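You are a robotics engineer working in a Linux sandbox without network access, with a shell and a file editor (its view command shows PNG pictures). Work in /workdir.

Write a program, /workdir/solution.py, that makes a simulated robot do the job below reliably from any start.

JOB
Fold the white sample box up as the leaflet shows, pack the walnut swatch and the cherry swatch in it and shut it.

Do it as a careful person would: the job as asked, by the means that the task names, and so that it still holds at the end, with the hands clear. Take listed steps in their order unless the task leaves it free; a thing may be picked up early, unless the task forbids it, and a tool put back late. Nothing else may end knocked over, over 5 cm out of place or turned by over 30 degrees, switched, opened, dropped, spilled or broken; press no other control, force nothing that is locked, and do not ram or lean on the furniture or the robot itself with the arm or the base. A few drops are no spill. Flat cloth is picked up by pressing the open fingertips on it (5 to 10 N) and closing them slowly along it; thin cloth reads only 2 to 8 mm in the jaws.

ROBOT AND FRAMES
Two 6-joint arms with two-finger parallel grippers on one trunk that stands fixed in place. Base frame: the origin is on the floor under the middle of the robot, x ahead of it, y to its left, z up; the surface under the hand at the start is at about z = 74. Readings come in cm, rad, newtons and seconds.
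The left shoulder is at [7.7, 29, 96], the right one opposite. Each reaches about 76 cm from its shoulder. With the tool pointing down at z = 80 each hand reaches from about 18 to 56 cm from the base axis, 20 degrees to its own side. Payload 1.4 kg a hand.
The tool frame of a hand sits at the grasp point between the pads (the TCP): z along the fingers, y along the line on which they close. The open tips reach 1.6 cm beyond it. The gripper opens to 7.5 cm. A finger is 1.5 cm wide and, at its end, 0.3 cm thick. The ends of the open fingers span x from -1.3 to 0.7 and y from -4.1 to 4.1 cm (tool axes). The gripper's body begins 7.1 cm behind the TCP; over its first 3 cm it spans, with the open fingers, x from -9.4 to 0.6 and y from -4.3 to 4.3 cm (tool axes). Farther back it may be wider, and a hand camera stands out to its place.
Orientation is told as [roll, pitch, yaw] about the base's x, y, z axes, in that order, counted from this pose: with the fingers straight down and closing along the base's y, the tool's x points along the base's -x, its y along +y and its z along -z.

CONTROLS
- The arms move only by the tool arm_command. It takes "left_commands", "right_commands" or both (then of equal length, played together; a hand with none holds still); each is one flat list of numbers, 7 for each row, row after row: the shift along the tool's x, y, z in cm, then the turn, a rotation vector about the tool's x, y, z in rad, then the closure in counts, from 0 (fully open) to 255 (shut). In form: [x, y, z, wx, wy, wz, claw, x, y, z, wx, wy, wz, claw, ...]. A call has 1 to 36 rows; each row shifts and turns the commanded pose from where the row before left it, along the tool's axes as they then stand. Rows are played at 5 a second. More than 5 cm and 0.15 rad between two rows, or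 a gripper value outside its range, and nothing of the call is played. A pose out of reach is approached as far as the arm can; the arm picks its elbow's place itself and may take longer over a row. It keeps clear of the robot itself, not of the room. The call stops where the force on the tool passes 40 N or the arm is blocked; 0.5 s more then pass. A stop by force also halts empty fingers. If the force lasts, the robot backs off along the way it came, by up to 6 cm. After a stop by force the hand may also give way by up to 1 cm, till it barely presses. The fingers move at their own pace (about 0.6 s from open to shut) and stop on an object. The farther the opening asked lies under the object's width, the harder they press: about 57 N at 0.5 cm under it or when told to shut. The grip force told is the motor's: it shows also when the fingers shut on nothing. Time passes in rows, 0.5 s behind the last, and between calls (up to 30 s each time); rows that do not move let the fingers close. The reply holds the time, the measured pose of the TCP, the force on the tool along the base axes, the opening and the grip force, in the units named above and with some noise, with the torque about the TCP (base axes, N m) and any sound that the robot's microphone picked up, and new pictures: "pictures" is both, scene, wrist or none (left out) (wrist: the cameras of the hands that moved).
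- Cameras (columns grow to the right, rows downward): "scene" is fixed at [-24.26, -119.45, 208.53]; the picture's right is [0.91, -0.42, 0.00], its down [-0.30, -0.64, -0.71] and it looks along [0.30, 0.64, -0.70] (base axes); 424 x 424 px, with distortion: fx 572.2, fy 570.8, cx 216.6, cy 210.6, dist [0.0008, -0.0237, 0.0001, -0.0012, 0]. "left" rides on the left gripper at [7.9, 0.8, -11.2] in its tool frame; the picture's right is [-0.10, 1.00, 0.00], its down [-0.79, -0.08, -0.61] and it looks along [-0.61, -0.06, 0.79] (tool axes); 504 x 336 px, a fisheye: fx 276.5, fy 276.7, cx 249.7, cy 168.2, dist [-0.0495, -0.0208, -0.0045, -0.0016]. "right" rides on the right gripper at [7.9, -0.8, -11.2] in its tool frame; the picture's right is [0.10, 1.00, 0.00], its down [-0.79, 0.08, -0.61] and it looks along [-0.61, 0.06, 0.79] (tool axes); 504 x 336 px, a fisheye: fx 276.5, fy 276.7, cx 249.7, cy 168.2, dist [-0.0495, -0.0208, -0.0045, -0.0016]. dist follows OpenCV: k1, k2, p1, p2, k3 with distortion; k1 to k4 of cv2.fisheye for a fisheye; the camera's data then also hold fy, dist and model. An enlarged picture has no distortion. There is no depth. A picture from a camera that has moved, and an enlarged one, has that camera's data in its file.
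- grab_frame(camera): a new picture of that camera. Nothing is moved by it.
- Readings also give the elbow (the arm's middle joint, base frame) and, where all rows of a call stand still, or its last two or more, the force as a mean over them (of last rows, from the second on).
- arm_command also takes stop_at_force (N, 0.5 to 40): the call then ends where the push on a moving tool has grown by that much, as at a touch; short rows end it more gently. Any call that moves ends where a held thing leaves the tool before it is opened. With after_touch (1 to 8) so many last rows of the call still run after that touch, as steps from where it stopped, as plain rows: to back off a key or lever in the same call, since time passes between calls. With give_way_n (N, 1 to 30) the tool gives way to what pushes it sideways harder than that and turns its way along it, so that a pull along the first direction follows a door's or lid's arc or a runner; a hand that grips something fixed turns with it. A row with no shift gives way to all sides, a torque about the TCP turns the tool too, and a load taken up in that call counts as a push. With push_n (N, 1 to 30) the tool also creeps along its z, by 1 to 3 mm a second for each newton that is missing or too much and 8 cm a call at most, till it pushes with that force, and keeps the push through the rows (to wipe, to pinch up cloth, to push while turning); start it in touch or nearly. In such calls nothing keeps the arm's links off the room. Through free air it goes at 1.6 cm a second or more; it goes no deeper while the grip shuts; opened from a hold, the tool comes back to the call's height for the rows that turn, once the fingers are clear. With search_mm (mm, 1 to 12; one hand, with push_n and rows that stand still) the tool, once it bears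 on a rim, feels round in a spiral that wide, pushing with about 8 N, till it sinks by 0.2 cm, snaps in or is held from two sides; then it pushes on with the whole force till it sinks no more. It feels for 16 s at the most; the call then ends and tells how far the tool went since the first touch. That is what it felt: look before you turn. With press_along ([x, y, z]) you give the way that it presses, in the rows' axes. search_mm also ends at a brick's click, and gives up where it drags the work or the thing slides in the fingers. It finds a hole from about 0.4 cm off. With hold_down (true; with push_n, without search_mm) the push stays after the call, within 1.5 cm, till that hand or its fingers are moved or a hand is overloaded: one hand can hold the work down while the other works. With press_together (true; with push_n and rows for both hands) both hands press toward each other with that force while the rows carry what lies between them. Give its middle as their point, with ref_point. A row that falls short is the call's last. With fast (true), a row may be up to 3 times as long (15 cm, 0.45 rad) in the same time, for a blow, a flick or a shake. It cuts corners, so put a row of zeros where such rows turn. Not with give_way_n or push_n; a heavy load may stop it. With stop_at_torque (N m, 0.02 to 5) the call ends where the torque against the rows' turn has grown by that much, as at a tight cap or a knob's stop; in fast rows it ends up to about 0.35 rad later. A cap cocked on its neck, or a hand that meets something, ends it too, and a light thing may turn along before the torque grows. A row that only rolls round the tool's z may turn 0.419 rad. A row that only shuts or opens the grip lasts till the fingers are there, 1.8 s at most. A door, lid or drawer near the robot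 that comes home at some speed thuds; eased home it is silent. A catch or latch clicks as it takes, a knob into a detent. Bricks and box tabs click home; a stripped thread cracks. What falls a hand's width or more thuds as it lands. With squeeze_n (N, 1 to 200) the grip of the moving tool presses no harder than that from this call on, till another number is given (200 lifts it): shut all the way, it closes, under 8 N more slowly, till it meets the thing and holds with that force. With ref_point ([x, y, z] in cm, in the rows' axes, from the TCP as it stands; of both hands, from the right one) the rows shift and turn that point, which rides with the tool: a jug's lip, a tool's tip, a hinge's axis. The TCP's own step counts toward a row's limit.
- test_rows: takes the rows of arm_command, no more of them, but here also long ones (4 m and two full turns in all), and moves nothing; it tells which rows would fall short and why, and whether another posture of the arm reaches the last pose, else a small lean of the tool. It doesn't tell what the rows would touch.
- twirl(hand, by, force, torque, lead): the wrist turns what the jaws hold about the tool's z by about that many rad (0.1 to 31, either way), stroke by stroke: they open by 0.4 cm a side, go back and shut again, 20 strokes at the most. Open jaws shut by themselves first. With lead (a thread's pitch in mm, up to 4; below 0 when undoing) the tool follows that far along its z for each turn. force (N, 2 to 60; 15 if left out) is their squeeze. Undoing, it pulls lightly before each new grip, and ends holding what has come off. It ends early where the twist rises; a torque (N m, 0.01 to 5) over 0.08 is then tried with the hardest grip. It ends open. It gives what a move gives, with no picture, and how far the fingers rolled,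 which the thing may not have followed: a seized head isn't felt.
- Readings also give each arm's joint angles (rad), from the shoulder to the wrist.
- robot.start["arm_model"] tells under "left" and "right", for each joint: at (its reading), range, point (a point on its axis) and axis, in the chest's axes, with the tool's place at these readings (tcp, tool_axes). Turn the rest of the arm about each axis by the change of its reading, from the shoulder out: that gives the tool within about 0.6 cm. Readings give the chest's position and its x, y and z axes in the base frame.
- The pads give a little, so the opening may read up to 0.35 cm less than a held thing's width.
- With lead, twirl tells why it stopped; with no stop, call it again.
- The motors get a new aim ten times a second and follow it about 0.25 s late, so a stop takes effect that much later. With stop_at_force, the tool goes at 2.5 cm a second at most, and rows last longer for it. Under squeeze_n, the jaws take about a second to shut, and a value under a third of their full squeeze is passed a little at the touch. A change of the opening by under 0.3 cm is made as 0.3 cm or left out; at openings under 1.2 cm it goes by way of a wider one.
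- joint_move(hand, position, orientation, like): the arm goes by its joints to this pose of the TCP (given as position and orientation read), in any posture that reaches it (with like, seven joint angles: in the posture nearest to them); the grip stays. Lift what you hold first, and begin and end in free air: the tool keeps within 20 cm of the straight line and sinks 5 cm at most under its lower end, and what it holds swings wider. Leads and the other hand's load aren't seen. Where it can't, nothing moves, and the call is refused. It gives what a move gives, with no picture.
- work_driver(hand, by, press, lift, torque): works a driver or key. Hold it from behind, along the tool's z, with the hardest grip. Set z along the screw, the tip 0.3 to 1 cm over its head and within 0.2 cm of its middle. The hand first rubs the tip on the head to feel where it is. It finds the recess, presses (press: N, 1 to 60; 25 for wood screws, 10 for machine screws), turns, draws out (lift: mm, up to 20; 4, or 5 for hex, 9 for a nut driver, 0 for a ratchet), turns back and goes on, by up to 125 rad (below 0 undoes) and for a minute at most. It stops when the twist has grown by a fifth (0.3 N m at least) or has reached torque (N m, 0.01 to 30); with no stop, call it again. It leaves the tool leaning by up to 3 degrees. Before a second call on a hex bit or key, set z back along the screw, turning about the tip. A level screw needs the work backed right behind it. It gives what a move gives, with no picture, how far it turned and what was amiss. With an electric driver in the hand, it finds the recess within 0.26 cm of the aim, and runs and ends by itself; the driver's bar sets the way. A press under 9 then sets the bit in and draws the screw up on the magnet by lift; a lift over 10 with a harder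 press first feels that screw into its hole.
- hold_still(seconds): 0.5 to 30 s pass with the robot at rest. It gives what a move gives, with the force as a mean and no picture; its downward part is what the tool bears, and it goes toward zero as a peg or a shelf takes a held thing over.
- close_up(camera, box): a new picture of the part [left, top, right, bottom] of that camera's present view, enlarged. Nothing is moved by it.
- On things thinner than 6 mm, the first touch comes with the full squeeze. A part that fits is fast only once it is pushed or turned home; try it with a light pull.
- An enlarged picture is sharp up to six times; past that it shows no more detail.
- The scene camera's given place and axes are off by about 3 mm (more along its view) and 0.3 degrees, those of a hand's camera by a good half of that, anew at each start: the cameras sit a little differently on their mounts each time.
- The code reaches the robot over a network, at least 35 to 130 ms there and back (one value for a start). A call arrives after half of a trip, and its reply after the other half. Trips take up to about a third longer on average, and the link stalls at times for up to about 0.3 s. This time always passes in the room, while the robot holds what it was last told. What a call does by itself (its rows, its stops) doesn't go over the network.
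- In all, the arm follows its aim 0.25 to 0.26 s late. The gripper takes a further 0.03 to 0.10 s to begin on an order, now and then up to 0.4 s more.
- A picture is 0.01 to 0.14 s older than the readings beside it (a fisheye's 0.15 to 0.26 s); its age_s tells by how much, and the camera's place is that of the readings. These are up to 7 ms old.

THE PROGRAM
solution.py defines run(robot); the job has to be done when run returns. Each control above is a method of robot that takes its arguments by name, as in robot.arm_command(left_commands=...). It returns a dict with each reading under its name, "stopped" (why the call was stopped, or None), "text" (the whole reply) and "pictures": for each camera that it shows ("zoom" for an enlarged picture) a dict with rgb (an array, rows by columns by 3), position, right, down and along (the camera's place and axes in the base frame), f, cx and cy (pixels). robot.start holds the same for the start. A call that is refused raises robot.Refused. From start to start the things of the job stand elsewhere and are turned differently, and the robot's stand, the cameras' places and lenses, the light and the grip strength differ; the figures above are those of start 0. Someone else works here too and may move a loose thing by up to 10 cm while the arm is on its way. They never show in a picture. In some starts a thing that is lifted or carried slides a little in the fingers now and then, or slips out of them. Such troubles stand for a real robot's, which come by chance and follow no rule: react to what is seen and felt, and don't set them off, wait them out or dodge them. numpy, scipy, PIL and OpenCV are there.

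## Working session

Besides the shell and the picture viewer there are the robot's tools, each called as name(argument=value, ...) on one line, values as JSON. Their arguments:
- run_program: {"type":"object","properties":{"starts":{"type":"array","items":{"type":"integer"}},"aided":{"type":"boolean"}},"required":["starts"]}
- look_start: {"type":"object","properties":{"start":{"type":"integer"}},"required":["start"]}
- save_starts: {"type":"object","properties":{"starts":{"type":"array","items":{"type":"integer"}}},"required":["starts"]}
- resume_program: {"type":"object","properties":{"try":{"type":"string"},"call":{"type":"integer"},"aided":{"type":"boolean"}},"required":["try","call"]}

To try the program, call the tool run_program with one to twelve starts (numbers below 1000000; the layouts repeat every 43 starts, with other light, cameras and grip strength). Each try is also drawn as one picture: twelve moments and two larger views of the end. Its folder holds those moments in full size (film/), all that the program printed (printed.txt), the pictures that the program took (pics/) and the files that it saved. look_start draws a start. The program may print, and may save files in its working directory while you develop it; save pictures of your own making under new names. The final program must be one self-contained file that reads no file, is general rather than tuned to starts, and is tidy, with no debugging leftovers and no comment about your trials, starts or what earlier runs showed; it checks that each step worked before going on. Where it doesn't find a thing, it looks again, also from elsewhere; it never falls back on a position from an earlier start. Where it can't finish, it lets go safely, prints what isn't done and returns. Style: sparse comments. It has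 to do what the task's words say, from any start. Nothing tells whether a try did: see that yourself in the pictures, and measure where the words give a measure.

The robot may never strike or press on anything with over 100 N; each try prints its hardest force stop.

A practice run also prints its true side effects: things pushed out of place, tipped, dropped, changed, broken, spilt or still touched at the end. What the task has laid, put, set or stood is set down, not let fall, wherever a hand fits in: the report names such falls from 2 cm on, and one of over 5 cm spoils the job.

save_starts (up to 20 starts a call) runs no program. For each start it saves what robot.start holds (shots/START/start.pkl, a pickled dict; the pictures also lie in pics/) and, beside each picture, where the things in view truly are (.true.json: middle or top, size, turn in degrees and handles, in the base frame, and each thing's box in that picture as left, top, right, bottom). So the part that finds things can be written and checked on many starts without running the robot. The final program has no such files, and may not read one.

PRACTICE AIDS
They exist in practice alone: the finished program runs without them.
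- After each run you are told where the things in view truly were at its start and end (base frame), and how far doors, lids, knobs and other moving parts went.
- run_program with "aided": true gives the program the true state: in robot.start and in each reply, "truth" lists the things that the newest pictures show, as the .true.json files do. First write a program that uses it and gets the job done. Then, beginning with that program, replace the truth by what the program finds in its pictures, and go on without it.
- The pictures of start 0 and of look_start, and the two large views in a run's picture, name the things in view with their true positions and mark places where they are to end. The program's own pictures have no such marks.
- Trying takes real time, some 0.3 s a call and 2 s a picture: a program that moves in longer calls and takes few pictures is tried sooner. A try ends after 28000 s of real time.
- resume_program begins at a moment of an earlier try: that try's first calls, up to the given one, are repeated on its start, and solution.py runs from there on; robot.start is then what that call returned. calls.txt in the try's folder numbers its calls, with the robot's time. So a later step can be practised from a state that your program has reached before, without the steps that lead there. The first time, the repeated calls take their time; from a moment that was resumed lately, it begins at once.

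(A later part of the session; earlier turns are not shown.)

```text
truly, at the end (base frame, cm): white sample box middle [41.4, -15.2, 74.1], turned -1.0 degrees; walnut swatch middle [44.8, -14.1, 75.1], turned -90.0 degrees; white sample box inside top [41.4, -15.0, 74.3], turned -1.0 degrees; cherry swatch middle [37.2, -14.5, 75.1], turned 91.0 degrees; white sample box left front ear middle [34.6, -23.0, 76.5], turned to 89.6 degrees (shut 90.0, open 0.0); white sample box wall top middle [41.3, -23.0, 78.9], turned to 80.7 degrees (shut 90.0, open 0.0); white sample box front wall middle [41.3, -23.4, 76.5], turned to 89.5 degrees (shut 90.0, open 0.0); white sample box inner wall middle [41.3, -22.7, 76.6], turned to 98.6 degrees (shut 90.0, open 0.0); white sample box lid flap middle [41.3, -22.2, 76.3], turned to 84.5 degrees (shut 90.0, open 0.0); white sample box left side middle [31.7, -15.1, 76.5], turned to 89.6 degrees (shut 90.0, open 0.0); white sample box left lid wing middle [32.2, -14.6, 76.7], turned to 89.3 degrees (shut 90.0, open 0.0); white sample box right front ear middle [48.0, -23.1, 76.5], turned to 89.6 degrees (shut 90.0, open 0.0); white sample box lid middle [41.4, -14.5, 78.5], turned to 94.8 degrees (shut 90.0, open 0.0); white sample box left back ear middle [34.4, -7.3, 76.5], turned to 89.4 degrees (shut 90.0, open 0.0); white sample box right lid wing middle [50.5, -14.8, 76.7], turned to 93.7 degrees (shut 90.0, open 0.0); white sample box right side middle [51.0, -15.3, 76.5], turned to 90.3 degrees (shut 90.0, open 0.0)
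truly, parts that move: white sample box inner wall turns from 90 (shut) to 0 (open) degrees: 0 at the start, 0 to 109.7 on the way, 98.6 at the end; white sample box left side turns from 90 (shut) to 0 (open) degrees: 0 at the start, 0 to 153.7 on the way, 89.6 at the end; white sample box back wall turns from 90 (shut) to 0 (open) degrees: -0 at the start, -2 to 90.5 on the way, 87.6 at the end; white sample box wall top turns from 90 (shut) to 0 (open) degrees: -0 at the start, -0.5 to 97 on the way, 80.7 at the end; white sample box front wall turns from 90 (shut) to 0 (open) degrees: -0 at the start, -0.3 to 91.1 on the way, 89.5 at the end; white sample box left back ear turns from 90 (shut) to 0 (open) degrees: 0 at the start, -46.2 to 172 on the way, 89.4 at the end; white sample box right side turns from 90 (shut) to 0 (open) degrees: 0 at the start, 0 to 161.3 on the way, 90.3 at the end; white sample box left front ear turns from 90 (shut) to 0 (open) degrees: -0 at the start, -55.2 to 172 on the way, 89.6 at the end
finished

start 24: the program ran to its end; ended at 77 s after 32 calls; force stops 0; side effects: none; picture: runs/071_start24/film.png
truly, at the start (base frame, cm): white sample box middle [47.5, 10.1, 74.1], turned 7.0 degrees; walnut swatch middle [35.2, -13.5, 74.8], turned 155.0 degrees; white sample box inside top [47.5, 10.3, 74.3], turned 7.0 degrees; cherry swatch middle [48.3, -21.7, 74.8], turned -46.0 degrees; white sample box lid flap middle [44.0, 40.0, 74.1], turned to 0.0 degrees (shut 90.0, open 0.0); white sample box left lid wing middle [34.2, 29.5, 74.1], turned to 0.0 degrees (shut 90.0, open 0.0); white sample box lid middle [45.2, 30.5, 74.1], turned to 0.0 degrees (shut 90.0, open 0.0); white sample box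 right lid wing middle [56.0, 32.1, 74.1], turned to 0.0 degrees (shut 90.0, open 0.0); white sample box left back ear middle [34.4, 19.1, 74.1], turned to 0.0 degrees (shut 90.0, open 0.0); white sample box back wall middle [46.3, 20.6, 74.1], turned to -0.0 degrees (shut 90.0, open 0.0); white sample box right back ear middle [58.2, 21.9, 74.1], turned to 0.0 degrees (shut 90.0, open 0.0)
truly, at the end (base frame, cm): white sample box middle [47.5, 10.1, 74.1], turned 7.0 degrees; walnut swatch middle [35.2, -13.5, 74.8], turned 155.0 degrees; white sample box inside top [47.5, 10.3, 74.3], turned 7.0 degrees; cherry swatch middle [48.3, -21.7, 74.8], turned -46.0 degrees; white sample box left lid wing middle [34.2, 29.5, 74.1], turned to 0.0 degrees (shut 90.0, open 0.0); white sample box lid flap middle [44.0, 40.0, 74.1], turned to 0.0 degrees (shut 90.0, open 0.0); white sample box lid middle [45.2, 30.5, 74.1], turned to 0.0 degrees (shut 90.0, open 0.0); white sample box left back ear middle [34.4, 19.1, 74.1], turned to 0.0 degrees (shut 90.0, open 0.0); white sample box back wall middle [46.3, 20.6, 74.1], turned to -0.0 degrees (shut 90.0, open 0.0); white sample box right lid wing middle [56.0, 32.1, 74.1], turned to 0.0 degrees (shut 90.0, open 0.0); white sample box left side middle [35.6, 8.7, 74.1], turned to 0.0 degrees (shut 90.0, open 0.0); white sample box right back ear middle [58.2, 21.9, 74.1], turned to 0.0 degrees (shut 90.0, open 0.0); white sample box left front ear middle [36.9, -1.9, 74.1], turned to -0.0 degrees (shut 90.0, open 0.0); white sample box inner wall middle [49.4, -5.6, 74.1], turned to 0.0 degrees (shut 90.0, open 0.0)
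truly, parts that move: white sample box lid flap turns from 90 (shut) to 0 (open) degrees: 0 at the start, 0 to 0 on the way, 0 at the end; white sample box left lid wing turns from 90 (shut) to 0 (open) degrees: 0 at the start, 0 to 0 on the way, 0 at the end; white sample box lid turns from 90 (shut) to 0 (open) degrees: 0 at the start, 0 to 0 on the way, 0 at the end; white sample box right lid wing turns from 90 (shut) to 0 (open) degrees: 0 at the start, 0 to 0 on the way, 0 at the end; white sample box left back ear turns from 90 (shut) to 0 (open) degrees: 0 at the start, 0 to 0 on the way, 0 at the end; white sample box back wall turns from 90 (shut) to 0 (open) degrees: -0 at the start, -0 to -0 on the way, -0 at the end; white sample box right back ear turns from 90 (shut) to 0 (open) degrees: 0 at the start, 0 to 0 on the way, 0 at the end; white sample box left side turns from 90 (shut) to 0 (open) degrees: 0 at the start, 0 to 0 on the way, 0 at the end
gave up in survey a swatch was not found

start 25: the program ran to its end; ended at 1559 s after 927 calls; force stops 1, the hardest at 40 N; side effects: none; picture: runs/071_start25/film.png
truly, at the start (base frame, cm): white sample box middle [24.9, 4.5, 74.1], turned 5.0 degrees; walnut swatch middle [36.2, -29.2, 74.8], turned -106.0 degrees; white sample box inside top [24.9, 4.6, 74.3], turned 5.0 degrees; cherry swatch middle [43.8, -12.2, 74.8], turned -179.0 degrees; white sample box right side middle [36.9, 5.6, 74.1], turned to 0.0 degrees (shut 90.0, open 0.0); white sample box right back ear middle [35.9, 16.0, 74.1], turned to 0.0 degrees (shut 90.0, open 0.0); white sample box back wall middle [24.0, 15.0, 74.1], turned to -0.0 degrees (shut 90.0, open 0.0); white sample box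 right front ear middle [37.9, -5.1, 74.1], turned to -0.0 degrees (shut 90.0, open 0.0); white sample box front wall middle [25.9, -6.0, 74.1], turned to -0.0 degrees (shut 90.0, open 0.0); white sample box wall top middle [26.1, -8.7, 74.1], turned to -0.0 degrees (shut 90.0, open 0.0); white sample box inner wall middle [26.4, -11.3, 74.1], turned to 0.0 degrees (shut 90.0, open 0.0); white sample box left side middle [13.0, 3.4, 74.1], turned to 0.0 degrees (shut 90.0, open 0.0); white sample box right lid wing middle [34.0, 26.2, 74.1], turned to 0.0 degrees (shut 90.0, open 0.0); white sample box lid middle [23.1, 24.9, 74.1], turned to 0.0 degrees (shut 90.0, open 0.0); white sample box left front ear middle [14.0, -7.3, 74.1], turned to -0.0 degrees (shut 90.0, open 0.0); white sample box lid flap middle [22.2, 34.4, 74.1], turned to 0.0 degrees (shut 90.0, open 0.0)
truly, at the end (base frame, cm): white sample box middle [40.5, -10.5, 74.1], turned 10.0 degrees; walnut swatch middle [43.6, -8.7, 75.1], turned -80.0 degrees; white sample box inside top [40.4, -10.3, 74.3], turned 10.0 degrees; cherry swatch middle [36.6, -10.7, 75.1], turned 102.0 degrees; white sample box left front ear middle [35.3, -19.4, 76.5], turned to 89.6 degrees (shut 90.0, open 0.0); white sample box wall top middle [41.9, -18.2, 78.8], turned to 93.7 degrees (shut 90.0, open 0.0); white sample box front wall middle [41.9, -18.5, 76.5], turned to 89.4 degrees (shut 90.0, open 0.0); white sample box inner wall middle [41.8, -17.8, 76.5], turned to 85.5 degrees (shut 90.0, open 0.0); white sample box lid flap middle [41.7, -17.4, 76.4], turned to 85.0 degrees (shut 90.0, open 0.0); white sample box left side middle [31.0, -12.2, 76.5], turned to 89.7 degrees (shut 90.0, open 0.0); white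 sample box left lid wing middle [31.3, -11.6, 76.7], turned to 88.9 degrees (shut 90.0, open 0.0); white sample box right front ear middle [48.5, -17.0, 76.5], turned to 89.6 degrees (shut 90.0, open 0.0); white sample box lid middle [40.4, -9.8, 78.6], turned to 94.7 degrees (shut 90.0, open 0.0); white sample box left back ear middle [32.2, -4.0, 76.5], turned to 89.4 degrees (shut 90.0, open 0.0); white sample box right lid wing middle [49.3, -8.4, 76.7], turned to 93.3 degrees (shut 90.0, open 0.0); white sample box right side middle [50.0, -8.7, 76.5], turned to 89.7 degrees (shut 90.0, open 0.0)
truly, parts that move: white sample box right side turns from 90 (shut) to 0 (open) degrees: 0 at the start, 0 to 161.4 on the way, 89.7 at the end; white sample box right back ear turns from 90 (shut) to 0 (open) degrees: 0 at the start, -78.9 to 172 on the way, 89.4 at the end; white sample box back wall turns from 90 (shut) to 0 (open) degrees: -0 at the start, -0.8 to 90.5 on the way, 87.4 at the end; white sample box right front ear turns from 90 (shut) to 0 (open) degrees: -0 at the start, -78.8 to 172 on the way, 89.6 at the end; white sample box front wall turns from 90 (shut) to 0 (open) degrees: -0 at the start, -0.3 to 90.8 on the way, 89.4 at the end; white sample box wall top turns from 90 (shut) to 0 (open) degrees: -0 at the start, -0.1 to 97.4 on the way, 93.7 at the end; white sample box inner wall turns from 90 (shut) to 0 (open) degrees: 0 at the start, -0.1 to 109.2 on the way, 85.5 at the end; white sample box left side turns from 90 (shut) to 0 (open) degrees: 0 at the start, 0 to 155.1 on the way, 89.7 at the end
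finished

start 26: the program ran to its end; ended at 1394 s after 813 calls; force stops 2, the hardest at 42 N; side effects: none; picture: runs/071_start26/film.png
truly, at the start (base frame, cm): white sample box middle [35.9, 7.7, 74.1], turned -29.0 degrees; walnut swatch middle [28.6, -21.7, 74.8], turned -48.0 degrees; white sample box inside top [35.9, 7.8, 74.3], turned -29.0 degrees; cherry swatch middle [54.3, -19.5, 74.8], turned -127.0 degrees; white sample box left side middle [25.3, 13.5, 74.1], turned to 0.0 degrees (shut 90.0, open 0.0); white sample box back wall middle [40.9, 16.9, 74.1], turned to -0.0 degrees (shut 90.0, open 0.0); white sample box left back ear middle [30.4, 22.6, 74.1], turned to 0.0 degrees (shut 90.0, open 0.0); white sample box front wall middle [30.8, -1.6, 74.1], turned to -0.0 degrees (shut 90.0, open 0.0); white sample box left front ear middle [20.2, 4.0, 74.1], turned to -0.0 degrees (shut 90.0, open 0.0); white sample box wall top middle [29.5, -3.9, 74.1], turned to -0.0 degrees (shut 90.0, open 0.0); white sample box right side middle [46.4, 1.9, 74.1], turned to 0.0 degrees (shut 90.0, open 0.0); white sample box inner wall middle [28.2, -6.2, 74.1], turned to 0.0 degrees (shut 90.0, open 0.0); white sample box right back ear middle [51.4, 11.0, 74.1], turned to 0.0 degrees (shut 90.0, open 0.0); white sample box lid middle [45.8, 25.6, 74.1], turned to 0.0 degrees (shut 90.0, open 0.0); white sample box left lid wing middle [36.3, 31.2, 74.1], turned to 0.0 degrees (shut 90.0, open 0.0); white sample box right front ear middle [41.2, -7.5, 74.1], turned to -0.0 degrees (shut 90.0, open 0.0)
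truly, at the end (base frame, cm): white sample box middle [41.6, -6.6, 74.1], turned 16.0 degrees; walnut swatch middle [44.6, -4.8, 75.1], turned 106.0 degrees; white sample box inside top [41.5, -6.5, 74.3], turned 16.0 degrees; cherry swatch middle [37.6, -7.0, 75.1], turned -71.0 degrees; white sample box left front ear middle [37.2, -16.0, 76.5], turned to 89.6 degrees (shut 90.0, open 0.0); white sample box wall top middle [43.7, -14.2, 78.9], turned to 84.9 degrees (shut 90.0, open 0.0); white sample box front wall middle [43.8, -14.5, 76.5], turned to 89.4 degrees (shut 90.0, open 0.0); white sample box inner wall middle [43.6, -13.8, 76.6], turned to 94.2 degrees (shut 90.0, open 0.0); white sample box lid flap middle [43.5, -13.4, 76.3], turned to 84.8 degrees (shut 90.0, open 0.0); white sample box left side middle [32.3, -9.3, 76.5], turned to 89.7 degrees (shut 90.0, open 0.0); white sample box left lid wing middle [32.9, -8.6, 76.7], turned to 98.9 degrees (shut 90.0, open 0.0); white sample box right front ear middle [50.2, -12.4, 76.5], turned to 89.6 degrees (shut 90.0, open 0.0); white sample box lid middle [41.4, -6.0, 78.5], turned to 94.9 degrees (shut 90.0, open 0.0); white sample box left back ear middle [32.7, -1.0, 76.5], turned to 89.4 degrees (shut 90.0, open 0.0); white sample box back wall middle [39.3, 1.3, 76.5], turned to 87.5 degrees (shut 90.0, open 0.0); white sample box right back ear middle [46.2, 2.8, 76.5], turned to 89.8 degrees (shut 90.0, open 0.0)
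truly, parts that move: white sample box left side turns from 90 (shut) to 0 (open) degrees: 0 at the start, 0 to 157.3 on the way, 89.7 at the end; white sample box back wall turns from 90 (shut) to 0 (open) degrees: -0 at the start, -1.5 to 90.5 on the way, 87.5 at the end; white sample box left back ear turns from 90 (shut) to 0 (open) degrees: 0 at the start, -57.5 to 172 on the way, 89.4 at the end; white sample box front wall turns from 90 (shut) to 0 (open) degrees: -0 at the start, -0.3 to 91.6 on the way, 89.4 at the end; white sample box left front ear turns from 90 (shut) to 0 (open) degrees: -0 at the start, -66.9 to 166.1 on the way, 89.6 at the end; white sample box wall top turns from 90 (shut) to 0 (open) degrees: -0 at the start, -0.5 to 98.3 on the way, 84.9 at the end; white sample box right side turns from 90 (shut) to 0 (open) degrees: 0 at the start, 0 to 161.3 on the way, 89.7 at the end; white sample box inner wall turns from 90 (shut) to 0 (open) degrees: 0 at the start, 0 to 109.8 on the way, 94.2 at the end
finished

start 27: the program ran to its end; ended at 1445 s after 811 calls; force stops 0; side effects: none; picture: runs/071_start27/film.png
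truly, at the start (base frame, cm): white sample box middle [29.7, 16.5, 74.1], turned 10.0 degrees; walnut swatch middle [22.4, -9.9, 74.8], turned -105.0 degrees; white sample box inside top [29.6, 16.7, 74.3], turned 10.0 degrees; cherry swatch middle [45.6, -15.8, 74.8], turned 173.0 degrees; white sample box back wall middle [27.8, 26.9, 74.1], turned to -0.0 degrees (shut 90.0, open 0.0); white sample box right back ear middle [39.6, 29.0, 74.1], turned to 0.0 degrees (shut 90.0, open 0.0); white sample box right side middle [41.5, 18.7, 74.1], turned to 0.0 degrees (shut 90.0, open 0.0); white sample box lid middle [25.9, 36.7, 74.1], turned to 0.0 degrees (shut 90.0, open 0.0); white sample box left back ear middle [16.0, 24.7, 74.1], turned to 0.0 degrees (shut 90.0, open 0.0); white sample box right lid wing middle [36.7, 39.0, 74.1], turned to 0.0 degrees (shut 90.0, open 0.0); white sample box left side middle [17.8, 14.4, 74.1], turned to 0.0 degrees (shut 90.0, open 0.0); white sample box front wall middle [31.6, 6.2, 74.1], turned to -0.0 degrees (shut 90.0, open 0.0); white sample box right front ear middle [43.4, 8.1, 74.1], turned to -0.0 degrees (shut 90.0, open 0.0); white sample box wall top middle [32.1, 3.5, 74.1], turned to -0.0 degrees (shut 90.0, open 0.0); white sample box left lid wing middle [15.1, 35.0, 74.1], turned to 0.0 degrees (shut 90.0, open 0.0); white sample box inner wall middle [32.5, 0.9, 74.1], turned to 0.0 degrees (shut 90.0, open 0.0)
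truly, at the end (base frame, cm): white sample box middle [42.2, -11.7, 74.1], turned 6.0 degrees; walnut swatch middle [37.9, -10.9, 75.1], turned -84.0 degrees; white sample box inside top [42.2, -11.5, 74.3], turned 6.0 degrees; cherry swatch middle [45.4, -11.2, 75.1], turned 97.0 degrees; white sample box left front ear middle [36.3, -20.2, 76.5], turned to 89.6 degrees (shut 90.0, open 0.0); white sample box wall top middle [43.0, -19.5, 78.8], turned to 94.3 degrees (shut 90.0, open 0.0); white sample box front wall middle [43.0, -19.8, 76.5], turned to 89.4 degrees (shut 90.0, open 0.0); white sample box inner wall middle [43.0, -19.1, 76.5], turned to 84.8 degrees (shut 90.0, open 0.0); white sample box lid flap middle [42.9, -18.7, 76.3], turned to 84.6 degrees (shut 90.0, open 0.0); white sample box left side middle [32.6, -12.7, 76.5], turned to 91.0 degrees (shut 90.0, open 0.0); white sample box left lid wing middle [32.9, -12.2, 76.7], turned to 89.0 degrees (shut 90.0, open 0.0); leaflet middle [62.8, 34.8, 87.3], turned -84.0 degrees; white sample box right front ear middle [49.6, -18.8, 76.4], turned to 89.6 degrees (shut 90.0, open 0.0); white sample box lid middle [42.1, -11.0, 78.5], turned to 95.0 degrees (shut 90.0, open 0.0); white sample box left back ear middle [34.4, -4.6, 76.4], turned to 89.5 degrees (shut 90.0, open 0.0); white sample box right lid wing middle [51.2, -10.3, 76.7], turned to 91.0 degrees (shut 90.0, open 0.0)
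truly, parts that move: white sample box back wall turns from 90 (shut) to 0 (open) degrees: -0 at the start, -1.6 to 90.5 on the way, 87.5 at the end; white sample box right back ear turns from 90 (shut) to 0 (open) degrees: 0 at the start, -78.9 to 172 on the way, 89.5 at the end; white sample box right side turns from 90 (shut) to 0 (open) degrees: 0 at the start, 0 to 161.2 on the way, 91.3 at the end; white sample box lid turns from 90 (shut) to 0 (open) degrees: 0 at the start, -0.9 to 95 on the way, 95 at the end; white sample box left back ear turns from 90 (shut) to 0 (open) degrees: 0 at the start, -78.9 to 172 on the way, 89.5 at the end; white sample box right lid wing turns from 90 (shut) to 0 (open) degrees: 0 at the start, 0 to 172 on the way, 91 at the end; white sample box left side turns from 90 (shut) to 0 (open) degrees: 0 at the start, 0 to 161.4 on the way, 91 at the end; white sample box front wall turns from 90 (shut) to 0 (open) degrees: -0 at the start, -0.3 to 91 on the way, 89.4 at the end
finished

start 28: the program ran to its end; ended at 1358 s after 816 calls; force stops 0; side effects: none; picture: runs/071_start28/film.png
truly, at the start (base frame, cm): white sample box middle [38.7, 23.4, 74.1], turned -4.0 degrees; walnut swatch middle [33.5, -9.3, 74.8], turned 2.0 degrees; white sample box inside top [38.7, 23.6, 74.3], turned -4.0 degrees; cherry swatch middle [51.7, -3.8, 74.8], turned -17.0 degrees; white sample box back wall middle [39.4, 33.9, 74.1], turned to -0.0 degrees (shut 90.0, open 0.0); white sample box left back ear middle [27.4, 34.7, 74.1], turned to 0.0 degrees (shut 90.0, open 0.0); white sample box left side middle [26.7, 24.2, 74.1], turned to 0.0 degrees (shut 90.0, open 0.0); white sample box lid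 middle [40.1, 43.9, 74.1], turned to 0.0 degrees (shut 90.0, open 0.0); white sample box left lid wing middle [29.1, 44.9, 74.1], turned to 0.0 degrees (shut 90.0, open 0.0); white sample box front wall middle [38.0, 12.9, 74.1], turned to -0.0 degrees (shut 90.0, open 0.0); white sample box left front ear middle [26.0, 13.5, 74.1], turned to -0.0 degrees (shut 90.0, open 0.0); white sample box right back ear middle [51.4, 33.0, 74.1], turned to 0.0 degrees (shut 90.0, open 0.0); white sample box right side middle [50.7, 22.6, 74.1], turned to 0.0 degrees (shut 90.0, open 0.0); white sample box wall top middle [37.8, 10.2, 74.1], turned to -0.0 degrees (shut 90.0, open 0.0); white sample box right lid wing middle [51.1, 43.5, 74.1], turned to 0.0 degrees (shut 90.0, open 0.0); white sample box inner wall middle [37.6, 7.6, 74.1], turned to 0.0 degrees (shut 90.0, open 0.0)
truly, at the end (base frame, cm): white sample box middle [41.5, -7.2, 74.1], turned 16.0 degrees; walnut swatch middle [44.4, -5.4, 75.1], turned 107.0 degrees; white sample box inside top [41.5, -7.0, 74.3], turned 16.0 degrees; cherry swatch middle [38.9, -26.1, 74.8], turned -1.0 degrees; white sample box lid flap middle [34.4, 16.8, 86.9], turned to 54.5 degrees (shut 90.0, open 0.0); white sample box left front ear middle [37.3, -16.6, 76.5], turned to 89.6 degrees (shut 90.0, open 0.0); white sample box wall top middle [43.7, -14.7, 78.8], turned to 90.7 degrees (shut 90.0, open 0.0); white sample box lid middle [36.2, 10.6, 80.9], turned to 0.0 degrees (shut 90.0, open 0.0); white sample box front wall middle [43.8, -15.0, 76.5], turned to 89.4 degrees (shut 90.0, open 0.0); white sample box inner wall middle [43.6, -14.4, 76.5], turned to 88.5 degrees (shut 90.0, open 0.0); white sample box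 right lid wing middle [45.3, 12.5, 82.5], turned to 90.0 degrees (shut 90.0, open 0.0); white sample box left side middle [32.2, -9.9, 76.5], turned to 89.8 degrees (shut 90.0, open 0.0); white sample box left lid wing middle [27.7, 7.3, 82.5], turned to 92.4 degrees (shut 90.0, open 0.0); white sample box right front ear middle [50.2, -12.8, 76.5], turned to 89.6 degrees (shut 90.0, open 0.0); leaflet middle [63.6, 23.7, 87.3], turned -91.0 degrees; white sample box left back ear middle [32.6, -1.7, 76.5], turned to 89.5 degrees (shut 90.0, open 0.0)
truly, parts that move: white sample box back wall turns from 90 (shut) to 0 (open) degrees: -0 at the start, -1.3 to 89.2 on the way, 32.8 at the end; white sample box left back ear turns from 90 (shut) to 0 (open) degrees: 0 at the start, -58.8 to 172 on the way, 89.5 at the end; white sample box left side turns from 90 (shut) to 0 (open) degrees: 0 at the start, 0 to 154.7 on the way, 89.8 at the end; white sample box lid turns from 90 (shut) to 0 (open) degrees: 0 at the start, -2 to 10.1 on the way, 0 at the end; white sample box left lid wing turns from 90 (shut) to 0 (open) degrees: 0 at the start, 0 to 172 on the way, 92.4 at the end; white sample box front wall turns from 90 (shut) to 0 (open) degrees: -0 at the start, -0.3 to 91 on the way, 89.4 at the end; white sample box left front ear turns from 90 (shut) to 0 (open) degrees: -0 at the start, -50 to 172 on the way, 89.6 at the end; white sample box right back ear turns from 90 (shut) to 0 (open) degrees: 0 at the start, -47.5 to 172 on the way, 89.5 at the end
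gave up in pack a swatch could not be carried

start 29: the program ran to its end; ended at 1336 s after 801 calls; force stops 1, the hardest at 40 N; side effects: none; picture: runs/071_start29/film.png
truly, at the start (base frame, cm): white sample box middle [37.2, 10.2, 74.1], turned 1.0 degrees; walnut swatch middle [20.8, -15.3, 74.8], turned 103.0 degrees; white sample box inside top [37.2, 10.4, 74.3], turned 1.0 degrees; cherry swatch middle [40.7, -21.4, 74.8], turned 104.0 degrees; white sample box left side middle [25.2, 10.0, 74.1], turned to 0.0 degrees (shut 90.0, open 0.0); white sample box inner wall middle [37.4, -5.6, 74.1], turned to 0.0 degrees (shut 90.0, open 0.0); white sample box back wall middle [37.0, 20.7, 74.1], turned to -0.0 degrees (shut 90.0, open 0.0); white sample box left back ear middle [25.0, 20.5, 74.1], turned to 0.0 degrees (shut 90.0, open 0.0); white sample box wall top middle [37.4, -3.0, 74.1], turned to -0.0 degrees (shut 90.0, open 0.0); white sample box front wall middle [37.3, -0.3, 74.1], turned to -0.0 degrees (shut 90.0, open 0.0); white sample box left front ear middle [25.3, -0.7, 74.1], turned to -0.0 degrees (shut 90.0, open 0.0); white sample box right side middle [49.2, 10.4, 74.1], turned to 0.0 degrees (shut 90.0, open 0.0); white sample box lid middle [36.9, 30.7, 74.1], turned to 0.0 degrees (shut 90.0, open 0.0); white sample box left lid wing middle [25.9, 30.9, 74.1], turned to 0.0 degrees (shut 90.0, open 0.0); white sample box right back ear middle [49.0, 20.9, 74.1], turned to 0.0 degrees (shut 90.0, open 0.0); white sample box right front ear middle [49.3, -0.3, 74.1], turned to -0.0 degrees (shut 90.0, open 0.0)
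truly, at the end (base frame, cm): white sample box middle [43.1, -7.2, 74.1], turned 13.0 degrees; walnut swatch middle [46.1, -5.6, 75.1], turned -76.0 degrees; white sample box inside top [43.1, -7.0, 74.3], turned 13.0 degrees; cherry swatch middle [39.1, -7.3, 75.1], turned -76.0 degrees; white sample box left front ear middle [38.3, -16.3, 76.5], turned to 89.6 degrees (shut 90.0, open 0.0); white sample box wall top middle [44.9, -14.8, 78.9], turned to 87.2 degrees (shut 90.0, open 0.0); white sample box front wall middle [45.0, -15.2, 76.5], turned to 89.4 degrees (shut 90.0, open 0.0); white sample box inner wall middle [44.8, -14.5, 76.6], turned to 92.0 degrees (shut 90.0, open 0.0); white sample box lid flap middle [44.7, -14.0, 76.3], turned to 84.6 degrees (shut 90.0, open 0.0); white sample box left side middle [33.7, -9.3, 76.5], turned to 90.0 degrees (shut 90.0, open 0.0); white sample box left lid wing middle [34.1, -8.8, 76.7], turned to 89.5 degrees (shut 90.0, open 0.0); white sample box right front ear middle [51.5, -13.3, 76.5], turned to 89.6 degrees (shut 90.0, open 0.0); white sample box lid middle [43.0, -6.5, 78.5], turned to 95.0 degrees (shut 90.0, open 0.0); white sample box left back ear middle [34.6, -1.1, 76.5], turned to 89.4 degrees (shut 90.0, open 0.0); white sample box back wall middle [41.3, 0.9, 76.5], turned to 87.5 degrees (shut 90.0, open 0.0)
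truly, parts that move: white sample box left side turns from 90 (shut) to 0 (open) degrees: 0 at the start, 0 to 153.2 on the way, 90 at the end; white sample box inner wall turns from 90 (shut) to 0 (open) degrees: 0 at the start, 0 to 109.8 on the way, 92 at the end; white sample box back wall turns from 90 (shut) to 0 (open) degrees: -0 at the start, -1.9 to 90.5 on the way, 87.5 at the end; white sample box left back ear turns from 90 (shut) to 0 (open) degrees: 0 at the start, -53.8 to 172 on the way, 89.4 at the end; white sample box wall top turns from 90 (shut) to 0 (open) degrees: -0 at the start, -0.7 to 97.9 on the way, 87.2 at the end; white sample box front wall turns from 90 (shut) to 0 (open) degrees: -0 at the start, -0.4 to 91.4 on the way, 89.4 at the end; white sample box left front ear turns from 90 (shut) to 0 (open) degrees: -0 at the start, -44.8 to 172 on the way, 89.6 at the end; white sample box right side turns from 90 (shut) to 0 (open) degrees: 0 at the start, 0 to 161.1 on the way, 90 at the end
finished
```

```bash
cd /workdir; ls runs | tail -20; wc -l src/*
```

```text
068_start17
068_start5
068_start6
068_start7
068_start8
069_start13
069_start5
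070_start13
071_start18
071_start19
071_start20
071_start21
071_start22
071_start23
071_start24
071_start25
071_start26
071_start27
071_start28
071_start29
    67 src/00_head.py
   174 src/10_blank.py
   165 src/20_arm.py
   176 src/30_see.py
   128 src/35_find.py
   191 src/40_cell.py
   148 src/50_plan.py
   302 src/60_strokes.py
    94 src/65_tasks.py
    79 src/70_hands.py
   252 src/75_eyes.py
   173 src/78_move.py
   268 src/80_job.py
  2217 total
```

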